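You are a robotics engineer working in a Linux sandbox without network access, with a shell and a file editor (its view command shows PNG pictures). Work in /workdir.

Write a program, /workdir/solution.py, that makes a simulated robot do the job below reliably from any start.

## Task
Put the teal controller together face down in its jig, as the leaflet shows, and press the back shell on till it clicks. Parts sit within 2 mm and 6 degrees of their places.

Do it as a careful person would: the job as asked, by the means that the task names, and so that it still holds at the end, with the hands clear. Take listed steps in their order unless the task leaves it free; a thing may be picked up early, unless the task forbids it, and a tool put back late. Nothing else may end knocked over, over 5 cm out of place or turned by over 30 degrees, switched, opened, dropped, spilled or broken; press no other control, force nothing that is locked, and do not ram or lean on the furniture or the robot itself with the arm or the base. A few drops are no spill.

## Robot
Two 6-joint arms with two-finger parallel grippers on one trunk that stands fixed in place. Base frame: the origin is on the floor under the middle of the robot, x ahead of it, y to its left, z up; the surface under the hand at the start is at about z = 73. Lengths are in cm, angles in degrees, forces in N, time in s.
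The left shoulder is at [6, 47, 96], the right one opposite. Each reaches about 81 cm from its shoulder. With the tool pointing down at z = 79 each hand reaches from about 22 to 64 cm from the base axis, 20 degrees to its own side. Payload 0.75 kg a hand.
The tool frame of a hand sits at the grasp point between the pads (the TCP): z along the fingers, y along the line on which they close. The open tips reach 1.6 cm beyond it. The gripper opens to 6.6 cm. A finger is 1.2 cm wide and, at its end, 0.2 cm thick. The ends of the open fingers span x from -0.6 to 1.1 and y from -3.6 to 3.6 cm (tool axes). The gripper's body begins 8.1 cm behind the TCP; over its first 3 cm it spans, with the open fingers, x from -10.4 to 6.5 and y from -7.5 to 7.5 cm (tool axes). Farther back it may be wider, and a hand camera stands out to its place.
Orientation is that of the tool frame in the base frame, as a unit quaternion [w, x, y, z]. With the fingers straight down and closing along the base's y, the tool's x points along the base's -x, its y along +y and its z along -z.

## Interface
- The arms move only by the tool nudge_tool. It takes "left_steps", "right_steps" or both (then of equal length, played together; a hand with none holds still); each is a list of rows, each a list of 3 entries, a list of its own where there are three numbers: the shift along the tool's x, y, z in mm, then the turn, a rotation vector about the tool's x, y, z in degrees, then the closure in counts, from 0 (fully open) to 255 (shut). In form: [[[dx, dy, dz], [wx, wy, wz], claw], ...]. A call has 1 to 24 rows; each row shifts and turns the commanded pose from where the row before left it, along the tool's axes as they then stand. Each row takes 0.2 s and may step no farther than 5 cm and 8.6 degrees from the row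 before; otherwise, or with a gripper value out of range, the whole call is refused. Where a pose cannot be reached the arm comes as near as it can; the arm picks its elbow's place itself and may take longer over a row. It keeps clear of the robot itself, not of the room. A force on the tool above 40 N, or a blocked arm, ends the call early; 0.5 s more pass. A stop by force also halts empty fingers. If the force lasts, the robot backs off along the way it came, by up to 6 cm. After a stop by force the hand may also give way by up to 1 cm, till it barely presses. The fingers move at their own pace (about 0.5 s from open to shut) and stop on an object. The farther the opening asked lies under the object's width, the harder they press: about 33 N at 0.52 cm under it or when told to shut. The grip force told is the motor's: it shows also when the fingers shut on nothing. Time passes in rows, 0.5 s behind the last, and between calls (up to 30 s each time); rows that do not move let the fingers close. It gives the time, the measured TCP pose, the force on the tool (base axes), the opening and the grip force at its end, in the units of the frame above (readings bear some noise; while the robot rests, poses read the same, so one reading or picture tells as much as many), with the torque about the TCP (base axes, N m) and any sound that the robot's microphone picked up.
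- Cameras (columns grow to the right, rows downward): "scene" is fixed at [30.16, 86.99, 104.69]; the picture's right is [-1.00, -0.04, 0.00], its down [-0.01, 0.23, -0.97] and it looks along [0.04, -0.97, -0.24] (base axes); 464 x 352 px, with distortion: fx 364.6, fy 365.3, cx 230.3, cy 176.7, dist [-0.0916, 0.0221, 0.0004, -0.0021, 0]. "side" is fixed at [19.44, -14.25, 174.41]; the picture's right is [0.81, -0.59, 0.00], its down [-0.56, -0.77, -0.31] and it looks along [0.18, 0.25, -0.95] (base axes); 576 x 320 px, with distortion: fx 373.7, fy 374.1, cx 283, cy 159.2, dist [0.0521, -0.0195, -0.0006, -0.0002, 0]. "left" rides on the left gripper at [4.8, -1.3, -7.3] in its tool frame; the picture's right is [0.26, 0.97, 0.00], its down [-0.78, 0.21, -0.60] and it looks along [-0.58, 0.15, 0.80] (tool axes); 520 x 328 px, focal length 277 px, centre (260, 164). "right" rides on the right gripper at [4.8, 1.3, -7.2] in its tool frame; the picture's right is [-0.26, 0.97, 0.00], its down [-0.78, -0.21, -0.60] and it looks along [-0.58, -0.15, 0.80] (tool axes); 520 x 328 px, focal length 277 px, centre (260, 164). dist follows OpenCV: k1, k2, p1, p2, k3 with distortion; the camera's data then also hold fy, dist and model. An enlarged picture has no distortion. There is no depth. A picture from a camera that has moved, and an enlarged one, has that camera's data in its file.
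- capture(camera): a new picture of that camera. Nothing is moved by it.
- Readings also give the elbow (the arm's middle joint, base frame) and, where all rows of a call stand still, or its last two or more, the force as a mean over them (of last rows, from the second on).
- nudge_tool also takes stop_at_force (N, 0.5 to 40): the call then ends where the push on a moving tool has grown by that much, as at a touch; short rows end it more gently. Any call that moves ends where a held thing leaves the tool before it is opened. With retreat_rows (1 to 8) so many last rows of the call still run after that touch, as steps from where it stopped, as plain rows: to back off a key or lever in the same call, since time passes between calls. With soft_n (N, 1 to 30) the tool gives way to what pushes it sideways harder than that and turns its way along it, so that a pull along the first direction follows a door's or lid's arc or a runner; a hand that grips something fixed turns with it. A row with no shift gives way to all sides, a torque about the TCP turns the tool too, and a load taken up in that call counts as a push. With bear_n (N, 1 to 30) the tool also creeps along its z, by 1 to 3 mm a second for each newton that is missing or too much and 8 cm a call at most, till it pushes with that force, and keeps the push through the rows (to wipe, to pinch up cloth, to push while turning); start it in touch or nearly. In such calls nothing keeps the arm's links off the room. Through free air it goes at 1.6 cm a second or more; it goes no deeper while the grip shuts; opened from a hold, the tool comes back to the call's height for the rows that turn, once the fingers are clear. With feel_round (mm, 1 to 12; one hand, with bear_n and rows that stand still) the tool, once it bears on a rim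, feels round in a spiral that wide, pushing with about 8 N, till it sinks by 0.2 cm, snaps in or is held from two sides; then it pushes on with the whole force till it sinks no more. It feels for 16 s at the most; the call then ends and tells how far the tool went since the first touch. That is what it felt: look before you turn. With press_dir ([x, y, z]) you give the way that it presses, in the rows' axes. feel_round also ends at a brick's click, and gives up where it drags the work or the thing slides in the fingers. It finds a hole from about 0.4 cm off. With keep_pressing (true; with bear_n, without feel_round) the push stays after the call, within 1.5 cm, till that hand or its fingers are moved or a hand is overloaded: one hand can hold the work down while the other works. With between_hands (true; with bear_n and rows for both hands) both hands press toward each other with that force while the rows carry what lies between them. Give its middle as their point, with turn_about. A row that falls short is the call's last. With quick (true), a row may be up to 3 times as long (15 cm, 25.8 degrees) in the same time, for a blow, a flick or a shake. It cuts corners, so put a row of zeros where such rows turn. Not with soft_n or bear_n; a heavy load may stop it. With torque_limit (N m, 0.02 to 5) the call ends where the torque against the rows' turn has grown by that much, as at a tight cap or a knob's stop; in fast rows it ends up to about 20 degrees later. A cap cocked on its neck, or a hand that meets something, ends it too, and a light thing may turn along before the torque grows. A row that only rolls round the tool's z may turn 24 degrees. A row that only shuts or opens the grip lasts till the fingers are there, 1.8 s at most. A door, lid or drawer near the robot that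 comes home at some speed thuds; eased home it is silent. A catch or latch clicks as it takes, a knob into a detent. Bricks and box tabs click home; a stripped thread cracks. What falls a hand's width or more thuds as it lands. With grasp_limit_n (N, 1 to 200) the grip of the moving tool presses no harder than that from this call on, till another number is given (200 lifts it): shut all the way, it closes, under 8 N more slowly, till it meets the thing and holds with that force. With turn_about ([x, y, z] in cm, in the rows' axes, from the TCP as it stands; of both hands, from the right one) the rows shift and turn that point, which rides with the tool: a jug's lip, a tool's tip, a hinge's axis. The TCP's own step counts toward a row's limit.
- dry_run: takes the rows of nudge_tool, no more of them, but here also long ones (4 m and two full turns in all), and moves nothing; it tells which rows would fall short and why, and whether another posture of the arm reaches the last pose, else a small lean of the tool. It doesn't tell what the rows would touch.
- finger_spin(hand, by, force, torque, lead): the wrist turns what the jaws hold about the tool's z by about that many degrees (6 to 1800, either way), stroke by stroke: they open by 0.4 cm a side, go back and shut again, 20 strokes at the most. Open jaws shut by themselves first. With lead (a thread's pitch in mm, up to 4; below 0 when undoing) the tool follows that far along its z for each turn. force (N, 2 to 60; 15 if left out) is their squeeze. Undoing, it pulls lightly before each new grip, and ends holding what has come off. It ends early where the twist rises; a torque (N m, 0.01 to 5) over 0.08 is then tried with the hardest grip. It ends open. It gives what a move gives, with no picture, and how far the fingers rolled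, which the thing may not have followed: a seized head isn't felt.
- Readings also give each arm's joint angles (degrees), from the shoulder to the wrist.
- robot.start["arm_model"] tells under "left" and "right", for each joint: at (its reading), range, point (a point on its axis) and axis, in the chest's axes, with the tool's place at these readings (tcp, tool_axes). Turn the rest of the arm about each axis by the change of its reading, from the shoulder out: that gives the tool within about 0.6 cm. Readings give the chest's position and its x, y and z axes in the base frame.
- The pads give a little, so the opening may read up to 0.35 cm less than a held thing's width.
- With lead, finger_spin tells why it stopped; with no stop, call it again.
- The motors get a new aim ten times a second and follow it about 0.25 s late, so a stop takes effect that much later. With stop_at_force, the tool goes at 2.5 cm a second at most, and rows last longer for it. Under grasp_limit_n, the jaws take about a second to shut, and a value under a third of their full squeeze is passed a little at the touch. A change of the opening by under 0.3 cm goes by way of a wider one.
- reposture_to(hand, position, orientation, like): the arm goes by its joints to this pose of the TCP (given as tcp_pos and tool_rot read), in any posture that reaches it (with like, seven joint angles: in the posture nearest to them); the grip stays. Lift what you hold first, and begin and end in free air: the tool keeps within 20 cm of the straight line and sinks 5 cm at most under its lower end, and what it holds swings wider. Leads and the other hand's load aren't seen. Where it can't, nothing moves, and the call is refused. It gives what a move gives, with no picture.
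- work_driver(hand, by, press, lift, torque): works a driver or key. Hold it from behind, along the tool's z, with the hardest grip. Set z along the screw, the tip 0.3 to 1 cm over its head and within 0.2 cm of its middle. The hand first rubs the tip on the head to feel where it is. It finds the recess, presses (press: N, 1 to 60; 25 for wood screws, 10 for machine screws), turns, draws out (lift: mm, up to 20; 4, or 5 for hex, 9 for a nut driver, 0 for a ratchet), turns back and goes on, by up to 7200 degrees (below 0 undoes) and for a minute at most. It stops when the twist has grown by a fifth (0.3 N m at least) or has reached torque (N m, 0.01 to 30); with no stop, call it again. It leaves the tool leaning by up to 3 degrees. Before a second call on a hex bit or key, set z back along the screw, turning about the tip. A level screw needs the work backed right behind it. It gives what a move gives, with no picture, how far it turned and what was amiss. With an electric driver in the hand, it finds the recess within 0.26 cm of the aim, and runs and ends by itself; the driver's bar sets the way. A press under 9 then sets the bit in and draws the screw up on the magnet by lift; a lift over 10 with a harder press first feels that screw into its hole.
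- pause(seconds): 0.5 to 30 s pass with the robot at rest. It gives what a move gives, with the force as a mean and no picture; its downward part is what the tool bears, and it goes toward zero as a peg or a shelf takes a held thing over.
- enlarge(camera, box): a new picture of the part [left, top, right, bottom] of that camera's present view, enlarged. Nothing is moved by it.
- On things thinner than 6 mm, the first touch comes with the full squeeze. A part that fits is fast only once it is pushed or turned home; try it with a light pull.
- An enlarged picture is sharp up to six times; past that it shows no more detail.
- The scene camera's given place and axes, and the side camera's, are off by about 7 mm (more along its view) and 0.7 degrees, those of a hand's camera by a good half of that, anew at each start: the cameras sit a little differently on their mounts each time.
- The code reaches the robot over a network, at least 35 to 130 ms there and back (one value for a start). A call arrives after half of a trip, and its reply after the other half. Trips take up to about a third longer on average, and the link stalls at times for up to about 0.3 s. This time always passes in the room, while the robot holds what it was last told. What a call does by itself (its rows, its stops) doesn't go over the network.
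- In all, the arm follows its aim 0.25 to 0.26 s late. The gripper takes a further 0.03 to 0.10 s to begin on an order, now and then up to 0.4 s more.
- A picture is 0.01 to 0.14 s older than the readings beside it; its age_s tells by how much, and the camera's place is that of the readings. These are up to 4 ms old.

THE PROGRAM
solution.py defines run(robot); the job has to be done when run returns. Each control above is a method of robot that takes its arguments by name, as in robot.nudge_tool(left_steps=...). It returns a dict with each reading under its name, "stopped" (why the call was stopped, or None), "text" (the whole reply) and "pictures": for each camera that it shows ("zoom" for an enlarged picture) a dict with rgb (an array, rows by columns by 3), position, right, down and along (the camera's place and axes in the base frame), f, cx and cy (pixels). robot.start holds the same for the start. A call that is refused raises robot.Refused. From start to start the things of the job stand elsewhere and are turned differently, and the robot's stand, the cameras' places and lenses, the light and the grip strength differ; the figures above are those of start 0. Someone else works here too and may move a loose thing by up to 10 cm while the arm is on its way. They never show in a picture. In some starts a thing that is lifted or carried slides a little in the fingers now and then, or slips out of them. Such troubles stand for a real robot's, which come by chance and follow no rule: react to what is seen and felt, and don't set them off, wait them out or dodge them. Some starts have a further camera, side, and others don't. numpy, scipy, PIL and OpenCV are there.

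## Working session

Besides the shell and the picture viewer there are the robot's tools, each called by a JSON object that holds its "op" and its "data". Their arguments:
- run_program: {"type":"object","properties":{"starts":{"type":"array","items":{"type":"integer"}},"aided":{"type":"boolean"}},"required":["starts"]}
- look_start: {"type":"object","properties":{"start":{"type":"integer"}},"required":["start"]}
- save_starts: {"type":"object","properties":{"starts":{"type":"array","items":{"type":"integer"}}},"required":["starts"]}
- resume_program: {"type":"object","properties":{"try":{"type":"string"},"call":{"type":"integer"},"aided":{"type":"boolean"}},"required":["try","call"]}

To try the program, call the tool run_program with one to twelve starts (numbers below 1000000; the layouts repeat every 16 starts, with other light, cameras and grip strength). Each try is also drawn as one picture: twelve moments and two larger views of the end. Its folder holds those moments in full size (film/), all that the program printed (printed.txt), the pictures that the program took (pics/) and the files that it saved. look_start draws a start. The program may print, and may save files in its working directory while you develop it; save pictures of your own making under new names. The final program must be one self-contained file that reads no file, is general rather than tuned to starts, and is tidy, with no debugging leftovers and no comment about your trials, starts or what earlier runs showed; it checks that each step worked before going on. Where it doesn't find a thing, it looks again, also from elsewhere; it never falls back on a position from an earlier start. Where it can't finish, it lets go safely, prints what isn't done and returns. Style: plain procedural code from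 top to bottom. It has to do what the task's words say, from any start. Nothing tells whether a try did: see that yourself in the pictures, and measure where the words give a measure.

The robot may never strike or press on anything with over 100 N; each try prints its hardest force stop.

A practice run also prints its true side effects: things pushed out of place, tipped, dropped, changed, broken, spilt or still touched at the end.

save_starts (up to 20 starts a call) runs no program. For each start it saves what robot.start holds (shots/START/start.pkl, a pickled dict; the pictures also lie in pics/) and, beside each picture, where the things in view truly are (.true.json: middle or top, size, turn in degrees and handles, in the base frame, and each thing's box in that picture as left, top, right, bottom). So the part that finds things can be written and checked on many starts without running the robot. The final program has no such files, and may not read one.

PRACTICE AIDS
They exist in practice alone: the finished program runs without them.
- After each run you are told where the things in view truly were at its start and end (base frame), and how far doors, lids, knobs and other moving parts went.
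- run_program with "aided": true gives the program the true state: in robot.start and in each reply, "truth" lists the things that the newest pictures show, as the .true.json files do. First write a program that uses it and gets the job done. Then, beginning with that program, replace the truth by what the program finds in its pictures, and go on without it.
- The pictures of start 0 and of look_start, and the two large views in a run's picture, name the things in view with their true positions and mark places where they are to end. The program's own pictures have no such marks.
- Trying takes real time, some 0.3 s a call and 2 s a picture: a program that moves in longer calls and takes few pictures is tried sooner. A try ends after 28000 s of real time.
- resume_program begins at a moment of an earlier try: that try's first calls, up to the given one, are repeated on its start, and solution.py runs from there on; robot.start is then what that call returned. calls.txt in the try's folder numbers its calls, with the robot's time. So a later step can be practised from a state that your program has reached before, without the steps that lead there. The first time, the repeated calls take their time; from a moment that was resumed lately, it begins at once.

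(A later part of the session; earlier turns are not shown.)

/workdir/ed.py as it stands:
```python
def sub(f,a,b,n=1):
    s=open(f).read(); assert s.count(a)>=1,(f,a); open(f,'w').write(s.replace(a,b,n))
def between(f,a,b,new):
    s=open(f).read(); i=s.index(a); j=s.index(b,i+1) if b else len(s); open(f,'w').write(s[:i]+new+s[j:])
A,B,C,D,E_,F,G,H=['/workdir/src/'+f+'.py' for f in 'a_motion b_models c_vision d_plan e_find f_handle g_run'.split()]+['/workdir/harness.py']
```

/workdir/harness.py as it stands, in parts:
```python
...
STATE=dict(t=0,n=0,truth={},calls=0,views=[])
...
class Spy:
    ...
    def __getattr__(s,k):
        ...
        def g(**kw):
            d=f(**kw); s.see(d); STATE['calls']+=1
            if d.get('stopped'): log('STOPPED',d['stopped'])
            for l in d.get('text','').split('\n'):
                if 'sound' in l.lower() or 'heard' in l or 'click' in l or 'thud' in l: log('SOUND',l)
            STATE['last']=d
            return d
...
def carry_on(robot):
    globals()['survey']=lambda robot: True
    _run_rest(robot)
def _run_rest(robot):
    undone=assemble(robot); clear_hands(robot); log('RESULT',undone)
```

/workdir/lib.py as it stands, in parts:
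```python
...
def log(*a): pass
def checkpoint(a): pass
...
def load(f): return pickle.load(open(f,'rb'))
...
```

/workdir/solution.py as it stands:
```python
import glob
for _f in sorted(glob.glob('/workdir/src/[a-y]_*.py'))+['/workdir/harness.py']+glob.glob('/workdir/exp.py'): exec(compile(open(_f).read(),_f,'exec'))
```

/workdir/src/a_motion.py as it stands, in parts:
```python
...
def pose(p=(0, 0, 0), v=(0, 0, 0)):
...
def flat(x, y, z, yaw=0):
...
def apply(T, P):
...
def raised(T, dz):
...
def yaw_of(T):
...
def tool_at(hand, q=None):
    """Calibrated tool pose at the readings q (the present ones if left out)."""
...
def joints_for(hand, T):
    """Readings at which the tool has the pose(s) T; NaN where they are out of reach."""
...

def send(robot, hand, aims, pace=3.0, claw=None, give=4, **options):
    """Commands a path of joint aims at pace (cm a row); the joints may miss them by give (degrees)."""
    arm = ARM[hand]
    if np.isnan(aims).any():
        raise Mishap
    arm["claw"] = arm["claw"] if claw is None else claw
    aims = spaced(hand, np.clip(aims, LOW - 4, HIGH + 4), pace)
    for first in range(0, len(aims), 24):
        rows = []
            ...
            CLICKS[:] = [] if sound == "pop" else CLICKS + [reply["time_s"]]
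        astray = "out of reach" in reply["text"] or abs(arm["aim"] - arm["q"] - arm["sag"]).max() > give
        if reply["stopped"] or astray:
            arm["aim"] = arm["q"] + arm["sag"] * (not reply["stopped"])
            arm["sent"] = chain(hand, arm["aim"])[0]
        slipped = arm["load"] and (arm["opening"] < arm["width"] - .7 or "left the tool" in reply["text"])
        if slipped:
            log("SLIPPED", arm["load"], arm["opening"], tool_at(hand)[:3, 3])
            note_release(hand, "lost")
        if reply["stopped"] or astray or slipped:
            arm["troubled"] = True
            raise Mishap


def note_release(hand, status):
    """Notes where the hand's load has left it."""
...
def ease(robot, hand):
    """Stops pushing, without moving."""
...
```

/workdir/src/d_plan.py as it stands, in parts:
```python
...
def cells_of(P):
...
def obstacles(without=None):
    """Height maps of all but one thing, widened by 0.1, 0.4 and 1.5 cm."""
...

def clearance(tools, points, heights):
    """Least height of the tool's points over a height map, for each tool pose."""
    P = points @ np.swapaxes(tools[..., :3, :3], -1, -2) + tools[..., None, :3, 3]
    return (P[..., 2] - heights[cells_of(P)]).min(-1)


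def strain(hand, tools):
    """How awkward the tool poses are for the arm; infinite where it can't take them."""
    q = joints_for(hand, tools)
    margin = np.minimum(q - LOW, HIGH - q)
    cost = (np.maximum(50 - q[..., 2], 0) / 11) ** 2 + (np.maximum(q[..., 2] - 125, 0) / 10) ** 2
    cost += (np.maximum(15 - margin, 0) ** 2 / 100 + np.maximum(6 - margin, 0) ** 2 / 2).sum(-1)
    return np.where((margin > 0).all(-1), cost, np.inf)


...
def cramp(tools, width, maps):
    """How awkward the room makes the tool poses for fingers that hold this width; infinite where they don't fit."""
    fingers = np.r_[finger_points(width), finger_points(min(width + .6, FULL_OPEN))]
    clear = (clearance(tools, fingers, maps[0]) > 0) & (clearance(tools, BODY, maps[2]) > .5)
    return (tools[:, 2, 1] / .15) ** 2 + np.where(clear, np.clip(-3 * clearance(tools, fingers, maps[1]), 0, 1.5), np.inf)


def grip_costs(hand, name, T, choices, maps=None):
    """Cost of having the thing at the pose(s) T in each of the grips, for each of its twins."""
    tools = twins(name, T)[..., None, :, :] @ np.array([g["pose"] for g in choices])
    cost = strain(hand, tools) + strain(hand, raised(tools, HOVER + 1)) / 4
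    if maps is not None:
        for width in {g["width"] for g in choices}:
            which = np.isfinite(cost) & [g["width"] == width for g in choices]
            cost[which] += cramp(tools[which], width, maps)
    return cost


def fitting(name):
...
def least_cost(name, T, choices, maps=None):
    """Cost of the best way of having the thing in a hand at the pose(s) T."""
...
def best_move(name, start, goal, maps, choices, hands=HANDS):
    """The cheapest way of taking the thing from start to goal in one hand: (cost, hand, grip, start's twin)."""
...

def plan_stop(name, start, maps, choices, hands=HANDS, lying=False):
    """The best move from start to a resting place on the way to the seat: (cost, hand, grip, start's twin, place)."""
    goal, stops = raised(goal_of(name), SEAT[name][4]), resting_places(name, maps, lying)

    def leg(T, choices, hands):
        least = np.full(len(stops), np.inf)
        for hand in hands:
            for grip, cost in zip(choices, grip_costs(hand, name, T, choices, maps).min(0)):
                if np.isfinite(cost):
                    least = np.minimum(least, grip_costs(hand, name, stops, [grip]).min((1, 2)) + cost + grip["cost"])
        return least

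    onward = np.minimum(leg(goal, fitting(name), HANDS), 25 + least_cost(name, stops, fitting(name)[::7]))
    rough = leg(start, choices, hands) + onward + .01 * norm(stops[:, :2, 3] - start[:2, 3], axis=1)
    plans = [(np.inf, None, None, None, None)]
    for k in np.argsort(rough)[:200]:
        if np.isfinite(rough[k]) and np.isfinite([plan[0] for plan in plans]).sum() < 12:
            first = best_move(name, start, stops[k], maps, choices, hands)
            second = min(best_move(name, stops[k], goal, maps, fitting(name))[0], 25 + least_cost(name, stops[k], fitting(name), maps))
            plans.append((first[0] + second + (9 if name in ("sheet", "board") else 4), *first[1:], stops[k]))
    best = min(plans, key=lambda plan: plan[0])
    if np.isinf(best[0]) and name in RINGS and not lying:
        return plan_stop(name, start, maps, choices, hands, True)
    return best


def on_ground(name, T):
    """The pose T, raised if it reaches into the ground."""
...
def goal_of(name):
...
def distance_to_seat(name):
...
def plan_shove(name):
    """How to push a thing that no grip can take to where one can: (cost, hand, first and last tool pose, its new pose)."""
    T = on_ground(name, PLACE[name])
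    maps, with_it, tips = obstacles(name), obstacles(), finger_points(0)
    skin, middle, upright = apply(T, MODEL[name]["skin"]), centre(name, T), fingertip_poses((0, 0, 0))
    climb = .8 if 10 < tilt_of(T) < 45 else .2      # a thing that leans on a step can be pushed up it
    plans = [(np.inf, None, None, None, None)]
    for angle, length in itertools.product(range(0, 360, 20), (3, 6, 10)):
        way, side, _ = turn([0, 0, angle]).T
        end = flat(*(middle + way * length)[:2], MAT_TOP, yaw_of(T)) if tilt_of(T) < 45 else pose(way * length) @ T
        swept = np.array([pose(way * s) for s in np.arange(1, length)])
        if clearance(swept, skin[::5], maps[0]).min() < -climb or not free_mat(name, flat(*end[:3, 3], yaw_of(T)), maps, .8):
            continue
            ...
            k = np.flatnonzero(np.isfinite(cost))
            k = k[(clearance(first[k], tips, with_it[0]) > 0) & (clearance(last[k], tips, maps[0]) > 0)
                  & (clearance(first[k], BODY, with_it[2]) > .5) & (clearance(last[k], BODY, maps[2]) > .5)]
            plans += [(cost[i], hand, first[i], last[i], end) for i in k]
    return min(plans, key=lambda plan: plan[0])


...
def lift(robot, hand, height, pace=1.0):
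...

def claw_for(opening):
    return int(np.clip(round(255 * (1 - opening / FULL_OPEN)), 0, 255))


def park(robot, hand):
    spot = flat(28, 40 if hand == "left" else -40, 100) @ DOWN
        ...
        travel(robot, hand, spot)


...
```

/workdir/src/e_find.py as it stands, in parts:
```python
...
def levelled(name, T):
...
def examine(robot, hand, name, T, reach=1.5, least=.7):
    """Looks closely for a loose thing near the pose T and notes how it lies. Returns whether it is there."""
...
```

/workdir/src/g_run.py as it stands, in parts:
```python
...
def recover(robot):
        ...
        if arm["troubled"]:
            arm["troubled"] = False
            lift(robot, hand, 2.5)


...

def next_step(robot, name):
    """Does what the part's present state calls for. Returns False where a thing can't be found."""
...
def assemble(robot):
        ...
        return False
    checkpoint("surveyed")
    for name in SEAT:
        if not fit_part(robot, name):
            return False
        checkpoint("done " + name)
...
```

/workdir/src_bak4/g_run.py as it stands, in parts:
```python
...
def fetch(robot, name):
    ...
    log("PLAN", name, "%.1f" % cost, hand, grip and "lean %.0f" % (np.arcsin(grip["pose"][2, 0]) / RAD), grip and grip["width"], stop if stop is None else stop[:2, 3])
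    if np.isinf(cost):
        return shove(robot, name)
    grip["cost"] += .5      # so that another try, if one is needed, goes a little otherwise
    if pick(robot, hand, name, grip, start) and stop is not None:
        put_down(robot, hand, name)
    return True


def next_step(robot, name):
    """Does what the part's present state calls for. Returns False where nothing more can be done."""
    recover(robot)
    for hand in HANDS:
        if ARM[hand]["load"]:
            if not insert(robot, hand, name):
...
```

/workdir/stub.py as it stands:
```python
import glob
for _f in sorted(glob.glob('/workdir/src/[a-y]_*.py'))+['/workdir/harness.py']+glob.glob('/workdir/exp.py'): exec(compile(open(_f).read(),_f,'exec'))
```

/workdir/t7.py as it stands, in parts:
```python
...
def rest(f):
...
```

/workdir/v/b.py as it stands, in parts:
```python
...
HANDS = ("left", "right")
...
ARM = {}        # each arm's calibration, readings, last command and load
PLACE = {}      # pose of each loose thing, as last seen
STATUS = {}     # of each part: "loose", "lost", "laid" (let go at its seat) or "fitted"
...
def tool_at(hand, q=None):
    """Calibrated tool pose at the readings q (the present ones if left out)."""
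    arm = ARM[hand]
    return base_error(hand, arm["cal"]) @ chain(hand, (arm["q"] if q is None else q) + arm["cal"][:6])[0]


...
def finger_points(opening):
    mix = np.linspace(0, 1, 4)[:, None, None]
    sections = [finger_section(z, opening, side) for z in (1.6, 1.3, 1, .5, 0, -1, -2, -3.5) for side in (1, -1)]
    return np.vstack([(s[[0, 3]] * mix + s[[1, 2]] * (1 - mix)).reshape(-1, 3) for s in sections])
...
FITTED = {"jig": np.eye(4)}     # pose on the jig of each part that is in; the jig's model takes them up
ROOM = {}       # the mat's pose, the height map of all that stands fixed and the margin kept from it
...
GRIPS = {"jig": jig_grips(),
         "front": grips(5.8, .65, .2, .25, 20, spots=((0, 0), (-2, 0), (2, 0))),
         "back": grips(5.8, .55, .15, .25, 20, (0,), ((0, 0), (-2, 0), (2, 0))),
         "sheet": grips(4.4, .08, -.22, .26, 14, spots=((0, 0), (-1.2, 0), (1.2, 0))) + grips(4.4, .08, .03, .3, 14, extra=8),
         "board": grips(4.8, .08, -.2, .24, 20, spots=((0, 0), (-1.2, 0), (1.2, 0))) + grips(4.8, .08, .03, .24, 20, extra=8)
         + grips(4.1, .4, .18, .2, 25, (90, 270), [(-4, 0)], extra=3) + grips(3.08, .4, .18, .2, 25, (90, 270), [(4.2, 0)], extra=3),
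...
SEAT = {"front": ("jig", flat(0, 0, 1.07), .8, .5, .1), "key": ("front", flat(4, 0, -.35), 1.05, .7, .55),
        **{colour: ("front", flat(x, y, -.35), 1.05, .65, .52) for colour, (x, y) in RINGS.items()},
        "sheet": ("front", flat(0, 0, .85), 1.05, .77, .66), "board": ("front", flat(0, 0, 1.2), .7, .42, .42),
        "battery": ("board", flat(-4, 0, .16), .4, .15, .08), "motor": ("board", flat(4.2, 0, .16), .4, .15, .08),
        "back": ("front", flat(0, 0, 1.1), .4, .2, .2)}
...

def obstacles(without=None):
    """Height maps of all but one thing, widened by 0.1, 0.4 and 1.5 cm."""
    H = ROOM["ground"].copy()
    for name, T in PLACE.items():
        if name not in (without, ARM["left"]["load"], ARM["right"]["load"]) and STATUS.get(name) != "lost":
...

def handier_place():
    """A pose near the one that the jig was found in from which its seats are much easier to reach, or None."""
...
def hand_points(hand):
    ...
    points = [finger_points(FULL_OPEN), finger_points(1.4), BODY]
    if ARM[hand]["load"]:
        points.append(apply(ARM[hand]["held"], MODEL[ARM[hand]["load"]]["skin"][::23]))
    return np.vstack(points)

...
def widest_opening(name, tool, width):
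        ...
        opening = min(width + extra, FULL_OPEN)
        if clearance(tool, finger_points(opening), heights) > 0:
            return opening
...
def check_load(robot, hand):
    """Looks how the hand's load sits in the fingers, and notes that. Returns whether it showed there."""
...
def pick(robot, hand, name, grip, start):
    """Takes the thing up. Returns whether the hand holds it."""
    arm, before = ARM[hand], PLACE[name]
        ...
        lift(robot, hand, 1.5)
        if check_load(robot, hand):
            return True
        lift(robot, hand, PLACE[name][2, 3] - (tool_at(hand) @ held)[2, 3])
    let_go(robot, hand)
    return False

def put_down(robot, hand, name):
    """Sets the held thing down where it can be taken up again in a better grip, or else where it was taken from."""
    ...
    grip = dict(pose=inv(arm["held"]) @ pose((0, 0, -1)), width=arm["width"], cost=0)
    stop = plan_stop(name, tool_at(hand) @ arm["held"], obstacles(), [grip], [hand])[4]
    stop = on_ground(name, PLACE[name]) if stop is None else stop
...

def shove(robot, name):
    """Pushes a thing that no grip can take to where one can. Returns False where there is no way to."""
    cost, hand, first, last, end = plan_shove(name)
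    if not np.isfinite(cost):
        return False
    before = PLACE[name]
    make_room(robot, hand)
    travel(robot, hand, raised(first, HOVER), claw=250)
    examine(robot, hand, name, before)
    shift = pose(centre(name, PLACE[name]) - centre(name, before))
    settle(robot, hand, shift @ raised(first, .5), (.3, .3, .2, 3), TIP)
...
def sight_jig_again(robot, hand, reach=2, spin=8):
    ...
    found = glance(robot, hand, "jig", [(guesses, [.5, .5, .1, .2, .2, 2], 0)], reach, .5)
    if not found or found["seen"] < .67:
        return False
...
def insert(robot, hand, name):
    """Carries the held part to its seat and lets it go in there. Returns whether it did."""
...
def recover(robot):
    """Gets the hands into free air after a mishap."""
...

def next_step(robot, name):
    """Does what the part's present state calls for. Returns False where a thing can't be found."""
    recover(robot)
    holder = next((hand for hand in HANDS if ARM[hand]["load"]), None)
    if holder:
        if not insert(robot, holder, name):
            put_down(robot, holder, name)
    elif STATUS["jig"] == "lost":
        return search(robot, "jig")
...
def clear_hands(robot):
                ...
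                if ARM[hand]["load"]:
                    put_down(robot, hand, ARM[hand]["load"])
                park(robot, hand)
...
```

View /workdir/v/m.png

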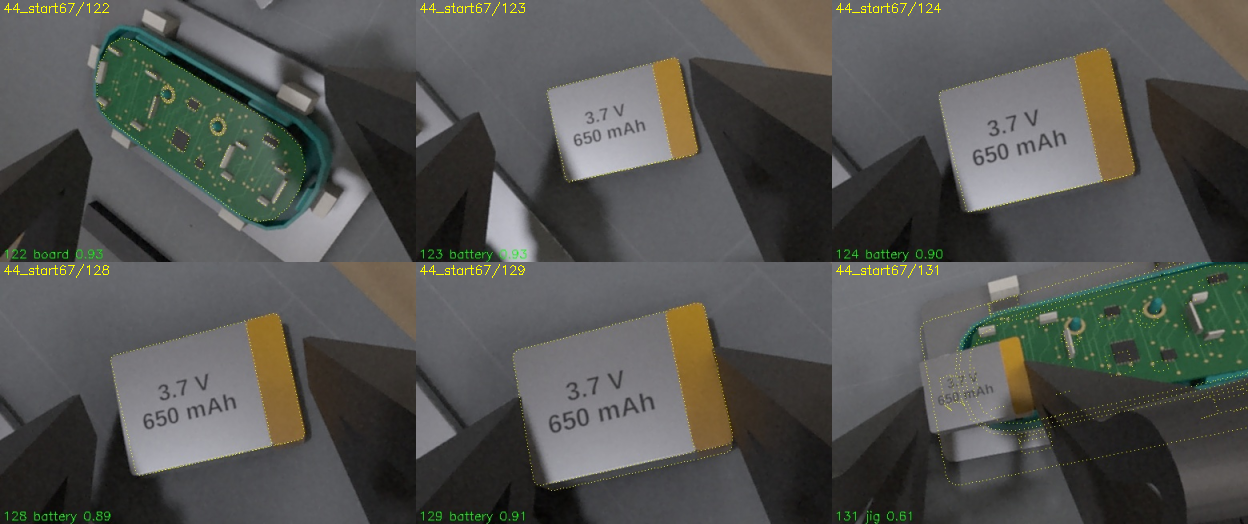

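```bash
cd /workdir && python3 - <<'X'
from ed import *
sub(B,'for z in (1.6, 1.3, 1, .5, 0, -1, -2, -3.5) for','for z in (1.6, 1.3, 1, .5, 0, -.8, -1.7, -2.7, -4) for')
between(D,'def clearance(','def strain(','''def clearance(tools, points, heights, margins=0):
    """Least height of the tool's points over a height map, for each tool pose."""
    P = points @ np.swapaxes(tools[..., :3, :3], -1, -2) + tools[..., None, :3, 3]
    return (P[..., 2] - heights[cells_of(P)] - margins).min(-1)


def finger_clearance(tools, openings, heights):
    """The same for the fingers, less a margin that grows from their tips up, where no camera guides them."""
    points = np.vstack([finger_points(min(opening, FULL_OPEN)) for opening in openings])
    return clearance(tools, points, heights, np.maximum(-.35 * points[:, 2], 0))


''')
between(D,'''    fingers = np.r_[finger_points(width)''','def grip_costs','''    tight, loose = (finger_clearance(tools, (width, width + .6), heights) for heights in maps[:2])
    clear = (tight > 0) & (clearance(tools, BODY, maps[2]) > .5)
    return (tools[:, 2, 1] / .15) ** 2 + np.where(clear, np.clip(-3 * loose, 0, 1.5), np.inf)


''')
sub(F,'if clearance(tool, finger_points(opening), heights) > 0:','if finger_clearance(tool, [opening], heights) > 0:')
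# put-down planning for a thing that is held
sub(D,'''def plan_stop(name, start, maps, choices, hands=HANDS, lying=False):
    """The best move from start to a resting place on the way to the seat: (cost, hand, grip, start's twin, place)."""
''','''def plan_stop(name, start, maps, choices, holder=None, lying=False):
    """The best move from start to a resting place on the way to the seat: (cost, hand, grip, start's twin, place).

    holder: the hand that has the thing already.
    """
''')
sub(D,'''    def leg(T, choices, hands):
        least = np.full(len(stops), np.inf)
        for hand in hands:''','''    def leg(T, choices):
        least = np.full(len(stops), np.inf)
        for hand in HANDS:''')
sub(D,'leg(goal, fitting(name), HANDS)','leg(goal, fitting(name))')
sub(D,'''    rough = leg(start, choices, hands) + onward + .01 * norm(stops[:, :2, 3] - start[:2, 3], axis=1)
''','''    rough = grip_costs(holder, name, stops, choices).min((1, 2)) if holder else leg(start, choices)
    rough = rough + onward + .01 * norm(stops[:, :2, 3] - start[:2, 3], axis=1)
''')
sub(D,'first = best_move(name, start, stops[k], maps, choices, hands)','first = best_move(name, stops[k] if holder else start, stops[k], maps, choices, [holder] if holder else HANDS)')
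sub(D,'plan_stop(name, start, maps, choices, hands, True)','plan_stop(name, start, maps, choices, holder, True)')
sub(F,'obstacles(), [grip], [hand])[4]','obstacles(), [grip], hand)[4]')
# slips
sub(A,'''            note_release(hand, "lost")
''','''            note_release(hand, "lost")
            arm["claw"] = claw_for(arm["opening"] + 1.2)      # it may still hang between the fingers
''')
s=open(D).read(); i=s.index('def claw_for('); j=s.index('def park('); fp=s[i:j]; open(D,'w').write(s[:i]+s[j:])
sub(A,'def send(',fp+'def send(')
sub(G,'''            arm["troubled"] = False
''','''            arm["troubled"] = False
            ease(robot, hand)
''')
sub(F,'''        if check_load(robot, hand):
            return True
        lift(robot, hand, PLACE[name][2, 3] - (tool_at(hand) @ held)[2, 3])
''','''        if check_load(robot, hand) and apply(arm["held"] @ inv(held), PINCH)[2] < PINCH[2] + .4:
            return True
        lift(robot, hand, PLACE[name][2, 3] - (tool_at(hand) @ arm["held"])[2, 3])
''')
sub(F,'"""Takes the thing up. Returns whether the hand holds it."""','"""Takes the thing up, and puts it back if it slides to the fingertips. Returns whether the hand holds it."""')
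sub(F,'if not found or found["seen"] < .67:','if not found or found["seen"] < (.67 if reach < 5 else .75):')
sub(H,"            if d.get('stopped')","            if STATE['calls']==1050: raise RuntimeError('dev cap')\n            if d.get('stopped')")
X
python3 n7.py; grep -h 'held change' runs/03[12]*/log.txt runs/04*/log.txt | awk '{gsub(/[][]/," "); z=$7; if (z<-.25) print FILENAME,$0}' | cut -c1-100 | head -20
cat > n8.py <<'X'
from t7 import *
import lib
for run in sorted(glob.glob('runs/032_*')+glob.glob('runs/044_start[76]5')+glob.glob('runs/044_start6[67]')+glob.glob('runs/042_start7[89]')):
    out=[]
    for cp in sorted(glob.glob(run+'/cp*.pkl'),key=lambda f:int(f.split('cp')[-1][:-4])):
        d=load(cp)
        if not (d['label']=='surveyed' or d['label'].startswith('done')) or d['label']=='done back': continue
        rest(cp); name=[n for n in SEAT if n not in FITTED][0]
        if STATUS[name]!='loose': continue
        start, goal, maps = on_ground(name, PLACE[name]), raised(goal_of(name), SEAT[name][4]), obstacles(name)
        out.append('%s %.0f/%.0f'%(name[:3],least_cost(name,start,GRIPS[name],maps),least_cost(name,goal,fitting(name),maps)))
    print(run[5:],*out)
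X
time python3 n8.py
```

```text
25.13492323826669 right 3.6 [[ 0.43  0.87  0.25 59.93]
 [ 0.75 -0.5   0.43 -6.96]
 [ 0.5   0.   -0.87 75.51]
 [ 0.    0.    0.    1.  ]] None [52.3  -5.63 73.63]
f [(np.float64(0.45), array([-0.1,  1.8,  1.6]), array([61.8, -7.3, 74.1])), (np.float64(0.45), array([-0.1,  2. ,  1.6]), array([62. , -7.4, 74.1]))]
f+ [(np.float64(0.45), array([-0.1,  2.1,  1.6]), array([62.1, -7.4, 74.1])), (np.float64(0.45), array([-0.1,  2.3,  1.6]), array([62.3, -7.5, 74.1]))]
f+1.6 [(np.float64(0.45), array([-0.1,  2.6,  1.6]), array([62.5, -7.7, 74.1])), (np.float64(0.45), array([-0.1,  2.7,  1.6]), array([62.6, -7.7, 74.1]))]
f1 [(np.float64(0.45), array([-0.1,  2.1,  1.6]), array([62.1, -7.4, 74.1])), (np.float64(0.45), array([-0.1,  2.2,  1.6]), array([62.2, -7.5, 74.1]))]
body [(np.float64(2.76), array([-2. , -5. , -5.5]), array([53.4, -8.4, 79.3])), (np.float64(2.82), array([-2. , -7.5, -5.5]), array([51.2, -7.1, 79.3]))]
body0 [(np.float64(3.2), array([-2. , -5. , -5.5]), array([53.4, -8.4, 79.3])), (np.float64(3.23), array([-2. , -7.5, -5.5]), array([51.2, -7.1, 79.3]))]
4.3
-  881.0 c562 held change   0.   -0.36 -1.09 -1.71  0.12  1.04  opening 2.58
- 1145.7 c781 held change   0.67 -0.13 -1.14 -2.55 -3.54 -2.75  opening 0.95
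-  773.5 c437 held change  -0.01  0.   -0.38 -3.53  1.01  0.18  opening 3.94
-  514.4 c346 held change   0.11  0.09 -0.55  0.48 -1.64  3.7   opening 1.22
-  311.6 c158 held change  -0.04 -0.09 -0.3  -2.66 -0.65  0.47  opening 2.75
-  522.7 c316 held change  -1.57 -1.93 -2.61 -2.13 -1.73  9.62  opening 1.22
-  255.1 c118 held change  -0.15 -0.02 -0.35 -0.06  0.14  0.07  opening 2.76
-  960.7 c633 held change  -0.12 -0.1  -0.49 -0.31  0.17 -2.95  opening 1.25
- 1095.9 c701 held change   0.15 -0.05 -0.43 -1.06 -1.14 -5.8   opening 1.24
-  321.5 c150 held change   0.11  0.01 -0.99  0.36  0.36 -0.11  opening 5.83
032_start48 fro 0/0 key 0/1 pur 0/0 ora 0/0 whi 0/0 yel 0/0 she 0/0 boa 0/0 bat 0/0 mot 0/0 bac 0/0
032_start49 fro 0/0 key 0/0 pur 0/0 ora 0/0 whi 0/0 yel 0/0 she 0/0 boa 7/0 bat 0/0 mot 0/0 bac 0/0
032_start52 fro 0/0 key 0/0 pur 0/1 ora 0/0 whi 0/1 yel 0/0 she 0/0 boa 0/0 bat 0/0 mot 0/0 bac 0/0
032_start55 fro 0/0 key 0/0 pur 0/0 ora 0/0 whi 0/0 yel 0/0 she 0/0 boa 0/0 bat 0/0 mot 0/0 bac 0/0
032_start56 fro 0/1 key 1/0 pur 0/3 ora 0/1 whi 0/2 yel 14/1 she 0/1 boa 0/1 bat 0/2 mot 0/0 bac 0/1
032_start57 fro 0/0 key 0/0 pur 0/1 ora 0/0 whi 0/1 yel 0/0 she 0/0 boa 0/0 bat 0/0 mot 0/0 bac 0/0
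032_start59 fro 0/3 key 0/0 pur 0/8 ora 0/1 whi 0/2 yel 4/2 she 0/0 boa 1/0 bat 0/1 mot 0/0 bac 0/0
032_start60 fro 0/0 key 5/1 pur 0/0 ora 0/0 whi 0/0 yel 0/0 she 0/0 boa 0/0 bat 0/0 mot 0/0 bac 0/0
032_start61 fro 3/0 key 0/0 pur 0/2 ora 0/0 whi 0/1 yel 0/0 she 0/0 boa 0/0 bat 0/0 mot 0/0 bac 0/0
032_start69 fro 0/0 key 2/0 pur 0/1 ora 0/0 whi 0/1 yel 0/0 she 0/0 boa 0/0 bat 0/0 mot 0/0 bac 0/0
042_start78 fro 0/2 key 0/1 pur 0/1 ora 0/1 whi 0/1 yel 0/1 she 0/2 boa 0/2 bat 0/1 mot 1/1 bac 0/1
042_start79 fro 0/2 key 0/1 pur 0/1 ora 0/1 whi 0/1 yel 0/1 she 0/2 boa 0/2 bat 0/1 mot 0/1 bac 0/2
044_start66 fro 0/inf key 0/0 pur 0/3 ora 0/1 whi 0/1 yel 0/1 she 0/1 boa 0/1 bat 0/2 mot 0/0 bac 0/1
044_start67 fro 1/1 key 0/0 pur 0/2 ora 0/1 whi 0/2 yel 0/1 she 0/1 boa 0/1 bat inf/2
044_start75 fro 0/3 key 0/0 pur 0/3 ora 0/1 whi 0/2 yel 4/1 she 0/0 boa 1/0 bat 0/1 mot 0/0 bac 0/0
real	0m25.356s
user	0m23.283s
sys	0m3.157s
```

```bash
cd /workdir && python3 - <<'X'
from ed import *
sub(F,'''def shove(robot, name):
    """Pushes a thing that no grip can take to where one can. Returns False where there is no way to."""
    cost, hand, first, last, end = plan_shove(name)
    log("SHOVE", name, cost, hand)
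    if not np.isfinite(cost):
''','''def shove(robot, name, dearest):
    """Pushes a thing that is hard to take to where it isn't. Returns False where all ways to cost more than dearest."""
    cost, hand, first, last, end = plan_shove(name)
    log("SHOVE", name, cost, hand, dearest)
    if cost >= dearest:
''')
sub(F,'''    examine(robot, hand, name, before)
    shift''','''    examine(robot, hand, name, before)
    shift''')
between(G,'    if np.isfinite(cost):\n        grip["cost"]','def next_step','''    if np.isinf(cost):
        if not shove(robot, name, cost):        # it may lie otherwise than it seemed to
            STATUS[name] = "laid" if distance_to_seat(name) < .3 else "lost"
        return
    taking = least_cost(name, start, GRIPS[name], obstacles(name))
    if taking > 16 and distance_to_seat(name) > 3 and shove(robot, name, taking - 5):
        return
    grip["cost"] += .5      # so that another try, if one is needed, goes a little otherwise
    if pick(robot, hand, name, grip, start) and stop is not None:
        put_down(robot, hand, name)


''')
sub(D,'maps, with_it, tips = obstacles(name), obstacles(), finger_points(0)','maps, with_it = obstacles(name), obstacles()')
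sub(D,'''            k = k[(clearance(first[k], tips, with_it[0]) > 0) & (clearance(last[k], tips, maps[0]) > 0)
                  & (clearance(first[k], BODY, with_it[2]) > .5) & (clearance(last[k], BODY, maps[2]) > .5)]
''','''            for tools, heights in ((first, with_it), (last, maps), (pose(way * (gap + length) / 2) @ first, maps)):
                k = k[(finger_clearance(tools[k], [0], heights[0]) > 0) & (clearance(tools[k], BODY, heights[2]) > .5)]
''')
sub(D,'"""How to push a thing that no grip can take to where one can:','"""How to push a thing to where it is easier to take:')
X
python3 - <<'X'
from t7 import *
rest('runs/044_start67/cp609.pkl'); name='battery'; PLACE[name]=levelled(name,load('runs/044_start67/o/124.pkl')['found'][0]['pose'])
t=time.time(); p=plan_shove(name); print(p[0],p[1],p[4] is not None and p[4][:3,3],time.time()-t, least_cost(name,PLACE[name],GRIPS[name],obstacles(name)))
rest('runs/044_start74/cp69.pkl'); PLACE['jig']=flat(52,-9.3,MAT_TOP,-91); t=time.time(); p=plan_shove('front'); print(p[0],p[1],p[4] is not None and p[4][:3,3],time.time()-t)
rest('runs/044_start67/'+[f for f in os.listdir('runs/044_start67') if f.startswith('cp15')][0]); a=ARM['right']; print(a['load'])
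grip = dict(pose=inv(a["held"]) @ pose((0, 0, -1)), width=a["width"], cost=0)
p=plan_stop('key', tool_at('right') @ a["held"], obstacles(), [grip], 'right'); print(p[0],p[4] is not None and p[4][:3,3])
X
```

```text
42.64515735312877 right [62.   -8.58 73.6 ] 0.3883678913116455 24.866091667175006
10.000098156266738 left [52.96  8.35 73.6 ] 0.5952162742614746
key
4.3980699691672465 [ 44.45 -11.63  73.6 ]
```

```bash
cd /workdir && grep -h 'PLAN battery' runs/*_start{3,19,35}/log.txt | head; python3 - <<'X'
from t7 import *
rest('runs/044_start67/cp609.pkl'); name='battery'
for T in (levelled(name,load('runs/044_start67/o/124.pkl')['found'][0]['pose']),flat(60.1,-6.5,73.6,-31)):
  PLACE[name]=T; maps=obstacles(name); print(T[:3,3],PLACE['jig'][:3,3])
  for h in HANDS:
    R=[]
    for g in GRIPS[name]:
        t=T@g['pose']; s=strain(h,t)+strain(h,raised(t,4.5))/4
        if s<30:
            P=np.r_[finger_points(g['width']),finger_points(g['width']+.6)]; P=P[P[:,2]<0]
            R.append((round(float(s),1),g['width'],round(np.arcsin(g['pose'][2,0])/RAD),'upper %.2f'%clearance(t,P,maps[0]),'marg %.2f'%finger_clearance(t,(g['width'],g['width']+.6),maps[0]),'body %.1f'%clearance(t,BODY,maps[2]),joints_for(h,t).round(0)))
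    for r in sorted(R,key=lambda r:(r[1],r[0])): print(h,*r)
X
```

```text
 622.3 c382 PLAN battery 3.8 right lean 35 3.6 None
 684.1 c427 PLAN battery 2.2 right lean 35 2.6 None
[60.5  -5.98 73.55] [52.3  -5.63 73.63]
right 0.8 3.6 45 upper -0.12 marg -1.07 body 1.0 [ 30.  61.  62.  55.  28. 109.]
right 0.8 3.6 -50 upper -0.00 marg -1.02 body -1.8 [ 29.  61.  64.  70.  26. -86.]
right 0.8 3.6 50 upper -0.75 marg -1.70 body -0.7 [29. 61. 65. 73. 26. 90.]
right 1.2 3.6 40 upper 0.51 marg -0.44 body 1.8 [ 30.  62.  57.  39.  32. 124.]
right 2.0 3.6 -60 upper -0.87 marg -2.10 body -3.7 [  28.   62.   69.  105.   30. -121.]
right 2.0 3.6 40 upper 0.24 marg -0.71 body 1.5 [ 30.  62.  57.  39.  32. 125.]
right 2.7 3.6 60 upper -1.64 marg -2.77 body -3.6 [ 28.  63.  70. 106.  30.  57.]
right 3.0 3.6 -40 upper 0.63 marg -0.32 body -0.2 [ 31.  63.  55.  37.  34. -53.]
right 4.6 3.6 35 upper 0.84 marg -0.10 body 2.2 [ 31.  64.  51.  28.  39. 136.]
right 18.1 3.6 30 upper 1.15 marg 0.21 body 2.7 [ 32.  67.  43.  20.  47. 143.]
[60.1 -6.5 73.6] [52.3  -5.63 73.63]
right 0.5 3.6 45 upper -0.26 marg -1.22 body 1.1 [ 30.  59.  66.  57.  26. 107.]
right 0.6 3.6 -50 upper -0.44 marg -1.17 body -1.8 [ 29.  60.  67.  74.  25. -90.]
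right 0.6 3.6 50 upper -0.80 marg -1.63 body -0.6 [29. 60. 69. 77. 25. 87.]
right 0.7 3.6 40 upper 0.01 marg -0.65 body 1.8 [ 30.  60.  61.  41.  30. 123.]
right 0.8 3.6 40 upper -0.25 marg -0.93 body 1.6 [ 30.  61.  60.  40.  31. 124.]
right 0.9 3.6 -40 upper 0.42 marg -0.52 body -0.1 [ 31.  61.  58.  39.  32. -54.]
right 1.0 3.6 -60 upper -1.14 marg -2.04 body -3.7 [  28.   61.   72.  109.   29. -125.]
right 1.2 3.6 35 upper 0.27 marg -0.33 body 2.3 [ 31.  62.  55.  29.  37. 135.]
right 1.3 3.6 60 upper -1.59 marg -2.71 body -3.5 [ 28.  61.  73. 111.  30.  54.]
right 6.9 3.6 30 upper 0.94 marg -0.00 body 2.8 [ 32.  64.  47.  20.  45. 144.]
right 9.3 3.6 30 upper 0.67 marg -0.27 body 2.5 [ 32.  65.  47.  20.  45. 144.]
right 15.7 3.6 -30 upper 1.23 marg 0.17 body 1.5 [ 32.  66.  43.  19.  47. -35.]
```

```bash
cd /workdir && python3 - <<'X'
from ed import *
sub(D,'''def obstacles(without=None):
    """Height maps of all but one thing, widened by 0.1, 0.4 and 1.5 cm."""
    H = ROOM["ground"].copy()
    for name, T in PLACE.items():''','''def obstacles(without=None, also=()):
    """Height maps of all but one thing, widened by 0.1, 0.4 and 1.5 cm. also: (name, pose) of things to come."""
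    H = ROOM["ground"].copy()
    for name, T in (*PLACE.items(), *also):''')
sub(D,'def handier_place(','''def hemmed_in(name):
    """Whether the loose part will be much harder to take once the front shell is in the jig."""
    now, later = (least_cost(name, on_ground(name, PLACE[name]), GRIPS[name], obstacles(name, also))
                  for also in ((), [("front", goal_of("front"))]))
    return later > now + 3


def handier_place(''')
sub(G,'''def next_step(robot, name):''','''def busy_hand():
    return next((hand for hand in HANDS if ARM[hand]["load"]), None)


def bring_out(robot, name):
    """Moves a part to a free place now if the filled jig would hem it in."""
    for _ in range(4):
        with suppress(Mishap):
            recover(robot)
            if busy_hand():
                put_down(robot, busy_hand())
            elif STATUS[name] == "loose" and hemmed_in(name):
                cost, hand, grip, start, _ = plan_stop(name, on_ground(name, PLACE[name]), obstacles(name), GRIPS[name])
                log("PLAN", name, "OUT %.1f" % cost, hand)
                if np.isfinite(cost) and pick(robot, hand, name, grip, start):
                    put_down(robot, hand)
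            else:
                return


def next_step(robot, name):''')
sub(G,'''    holder = next((hand for hand in HANDS if ARM[hand]["load"]), None)
    if holder:
        if not insert(robot, holder, name):
            put_down(robot, holder, name)
''','''    hand = busy_hand()
    if hand:
        if ARM[hand]["load"] != name or not insert(robot, hand, name):
            if ARM[hand]["load"]:
                put_down(robot, hand)
''')
sub(G,'''            if ARM[hand]["load"]:
                put_down(robot, hand)
    elif''','''            put_down(robot, hand)
    elif''')
sub(G,'put_down(robot, hand, name)','put_down(robot, hand)')
sub(G,'put_down(robot, hand, ARM[hand]["load"])','put_down(robot, hand)')
sub(F,'def put_down(robot, hand, name):','def put_down(robot, hand):')
sub(F,'''    arm = ARM[hand]
    lift(robot, hand, 1)
''','''    arm, name = ARM[hand], ARM[hand]["load"]
    lift(robot, hand, 1)
''')
sub(G,'''    checkpoint("surveyed")
''','''    checkpoint("surveyed")
    for name in list(SEAT)[1:]:
        bring_out(robot, name)
''')
sub(H,'''    globals()['survey']=lambda robot: True
''','''    globals()['survey']=lambda robot: True
    if len(FITTED)>1: globals()['bring_out']=lambda *a: None
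''')
X
grep -n 'put_down(' src/*.py; python3 - <<'X'
from t7 import *
for run in sorted(glob.glob('runs/03[12]_*')+glob.glob('runs/04[24]_*')):
    cp=min(glob.glob(run+'/cp*.pkl'),key=lambda f:int(f.split('cp')[-1][:-4])); rest(cp)
    h=[n for n in list(SEAT)[1:] if STATUS[n]=='loose' and hemmed_in(n)]
    if h: print(run,int(run.split('start')[1])%16,[(n,plan_stop(n,on_ground(n,PLACE[n]),obstacles(n),GRIPS[n])[0]) for n in h])
X
python3 build.py v/b.py
```

```text
src/f_handle.py:109:def put_down(robot, hand):
src/g_run.py:30:        put_down(robot, hand)
src/g_run.py:43:                put_down(robot, busy_hand())
src/g_run.py:48:                    put_down(robot, hand)
src/g_run.py:59:            put_down(robot, hand)
src/g_run.py:130:                    put_down(robot, hand)
runs/032_start56 8 [('yellow', np.float64(10.61103704231562))]
2058 lines; longest 151
```

```bash
cd /workdir && python3 - <<'X'
from t7 import *
for run,name in (('runs/044_start67','battery'),('runs/031_start35','battery'),('runs/042_start67','battery'),('runs/032_start56','yellow')):
    cp=min(glob.glob(run+'/cp*.pkl'),key=lambda f:int(f.split('cp')[-1][:-4])); rest(cp)
    T=on_ground(name,PLACE[name]); print(run,T[:3,3],yaw_of(T),PLACE['jig'][:3,3],[least_cost(name,T,GRIPS[name],obstacles(name,a)) for a in ((), [("front", goal_of("front"))])])
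    maps=obstacles(name)
    if name=='battery':
      for g in GRIPS[name]:
        t=T@g['pose']; s=strain('right',t)+strain('right',raised(t,4.5))/4
        if s<30 and abs(np.arcsin(g['pose'][2,0])/RAD)<46:
            P=np.r_[finger_points(g['width']),finger_points(g['width']+.6)]; W=apply(t,P); d=W[:,2]-maps[0][cells_of(W)]-np.maximum(-.35*P[:,2],0); k=d.argmin()
            print('  %.1f'%s,round(np.arcsin(g['pose'][2,0])/RAD),'%.2f'%d[k],P[k].round(1),W[k].round(1),'body %.1f'%clearance(t,BODY,maps[2]))
X
```

```text
runs/044_start67 [60.2 -6.2 73.6] -30.00000000000001 [52.32 -5.6  73.6 ] [np.float64(9.238756871240442), np.float64(10.051737650995953)]
  11.1 30 0.45 [-0.1  1.8  1.6] [61.5 -7.5 74.1] body 3.8
  2.2 35 0.45 [-0.1  1.8  1.6] [61.5 -7.5 74. ] body 3.3
  0.8 40 -0.02 [-1.6 -2.2 -2.7] [56.1 -8.9 76.4] body 1.9
  0.6 45 -0.37 [-1.6 -2.2 -2.7] [56.  -9.1 76. ] body 0.5
  1.4 -40 0.17 [0.8 1.8 1.6] [58.5 -5.6 73.8] body 0.9
  14.3 30 0.18 [-0.1  1.8  1.6] [61.6 -7.4 73.8] body 3.5
  1.0 40 -0.03 [-2.1 -2.3 -4. ] [55.5 -9.7 76.8] body 1.6
runs/031_start35 [60.2 -6.  73.6] -30.00000000000001 [52.27 -5.57 73.6 ] [np.float64(8.43603095126336), np.float64(10.344965566172696)]
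  12.2 30 0.45 [-0.1  1.8  1.6] [61.5 -7.3 74.1] body 3.8
  2.5 35 0.45 [-0.1  1.8  1.6] [61.5 -7.3 74. ] body 3.3
  0.8 40 0.23 [-2.1 -2.3 -4. ] [55.4 -9.7 77.1] body 1.9
  0.6 45 -0.37 [-1.6 -2.2 -2.7] [56.  -8.9 76. ] body 0.5
  1.6 -40 0.17 [0.8 1.8 1.6] [58.5 -5.4 73.8] body 0.9
  15.6 30 0.18 [-0.1  1.8  1.6] [61.6 -7.2 73.8] body 3.5
  1.1 40 -0.03 [-2.1 -2.3 -4. ] [55.5 -9.5 76.8] body 1.6
runs/042_start67 [60.2 -6.2 73.6] -30.00000000000001 [52.23 -5.61 73.6 ] [np.float64(8.423780436975745), np.float64(10.181026625399602)]
  11.6 30 0.45 [-0.1  1.8  1.6] [61.5 -7.5 74.1] body 3.8
  2.4 35 0.45 [-0.1  1.8  1.6] [61.5 -7.5 74. ] body 3.3
  0.8 40 0.23 [-2.1 -2.3 -4. ] [55.4 -9.9 77.1] body 1.9
  0.6 45 -0.37 [-1.6 -2.2 -2.7] [56.  -9.1 76. ] body 0.5
  1.5 -40 0.17 [0.8 1.8 1.6] [58.5 -5.6 73.8] body 0.9
  14.9 30 0.18 [-0.1  1.8  1.6] [61.6 -7.4 73.8] body 3.5
  1.0 40 -0.04 [-2.1 -2.3 -4. ] [55.5 -9.7 76.8] body 1.6
runs/032_start56 [61.6 -4.6 73.6] -90.0 [54.19 -7.64 73.6 ] [np.float64(5.941772638558959), np.float64(14.736034993438377)]
```

```bash
cd /workdir && python3 - <<'X'
from ed import *
sub(D,'[("front", goal_of("front"))]','[("back", goal_of("back"))]')
sub(D,'once the front shell is in the jig','once the jig is full')
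X
python3 - <<'X'
from t7 import *
for run in sorted(glob.glob('runs/03[12]_*')+glob.glob('runs/04[24]_*')):
    cp=min(glob.glob(run+'/cp*.pkl'),key=lambda f:int(f.split('cp')[-1][:-4])); rest(cp)
    h=[n for n in list(SEAT)[1:] if STATUS[n]=='loose' and hemmed_in(n)]
    if h: print(run,int(run.split('start')[1])%16,[(n,round(plan_stop(n,on_ground(n,PLACE[n]),obstacles(n),GRIPS[n])[0])) for n in h])
X
cmp stub.py solution.py; ls exp.py
```

```text
runs/031_start35 3 [('battery', 14)]
runs/032_start56 8 [('yellow', 11)]
runs/042_start67 3 [('battery', 14)]
runs/044_start67 3 [('battery', 15)]
ls: cannot access 'exp.py': No such file or directory
```

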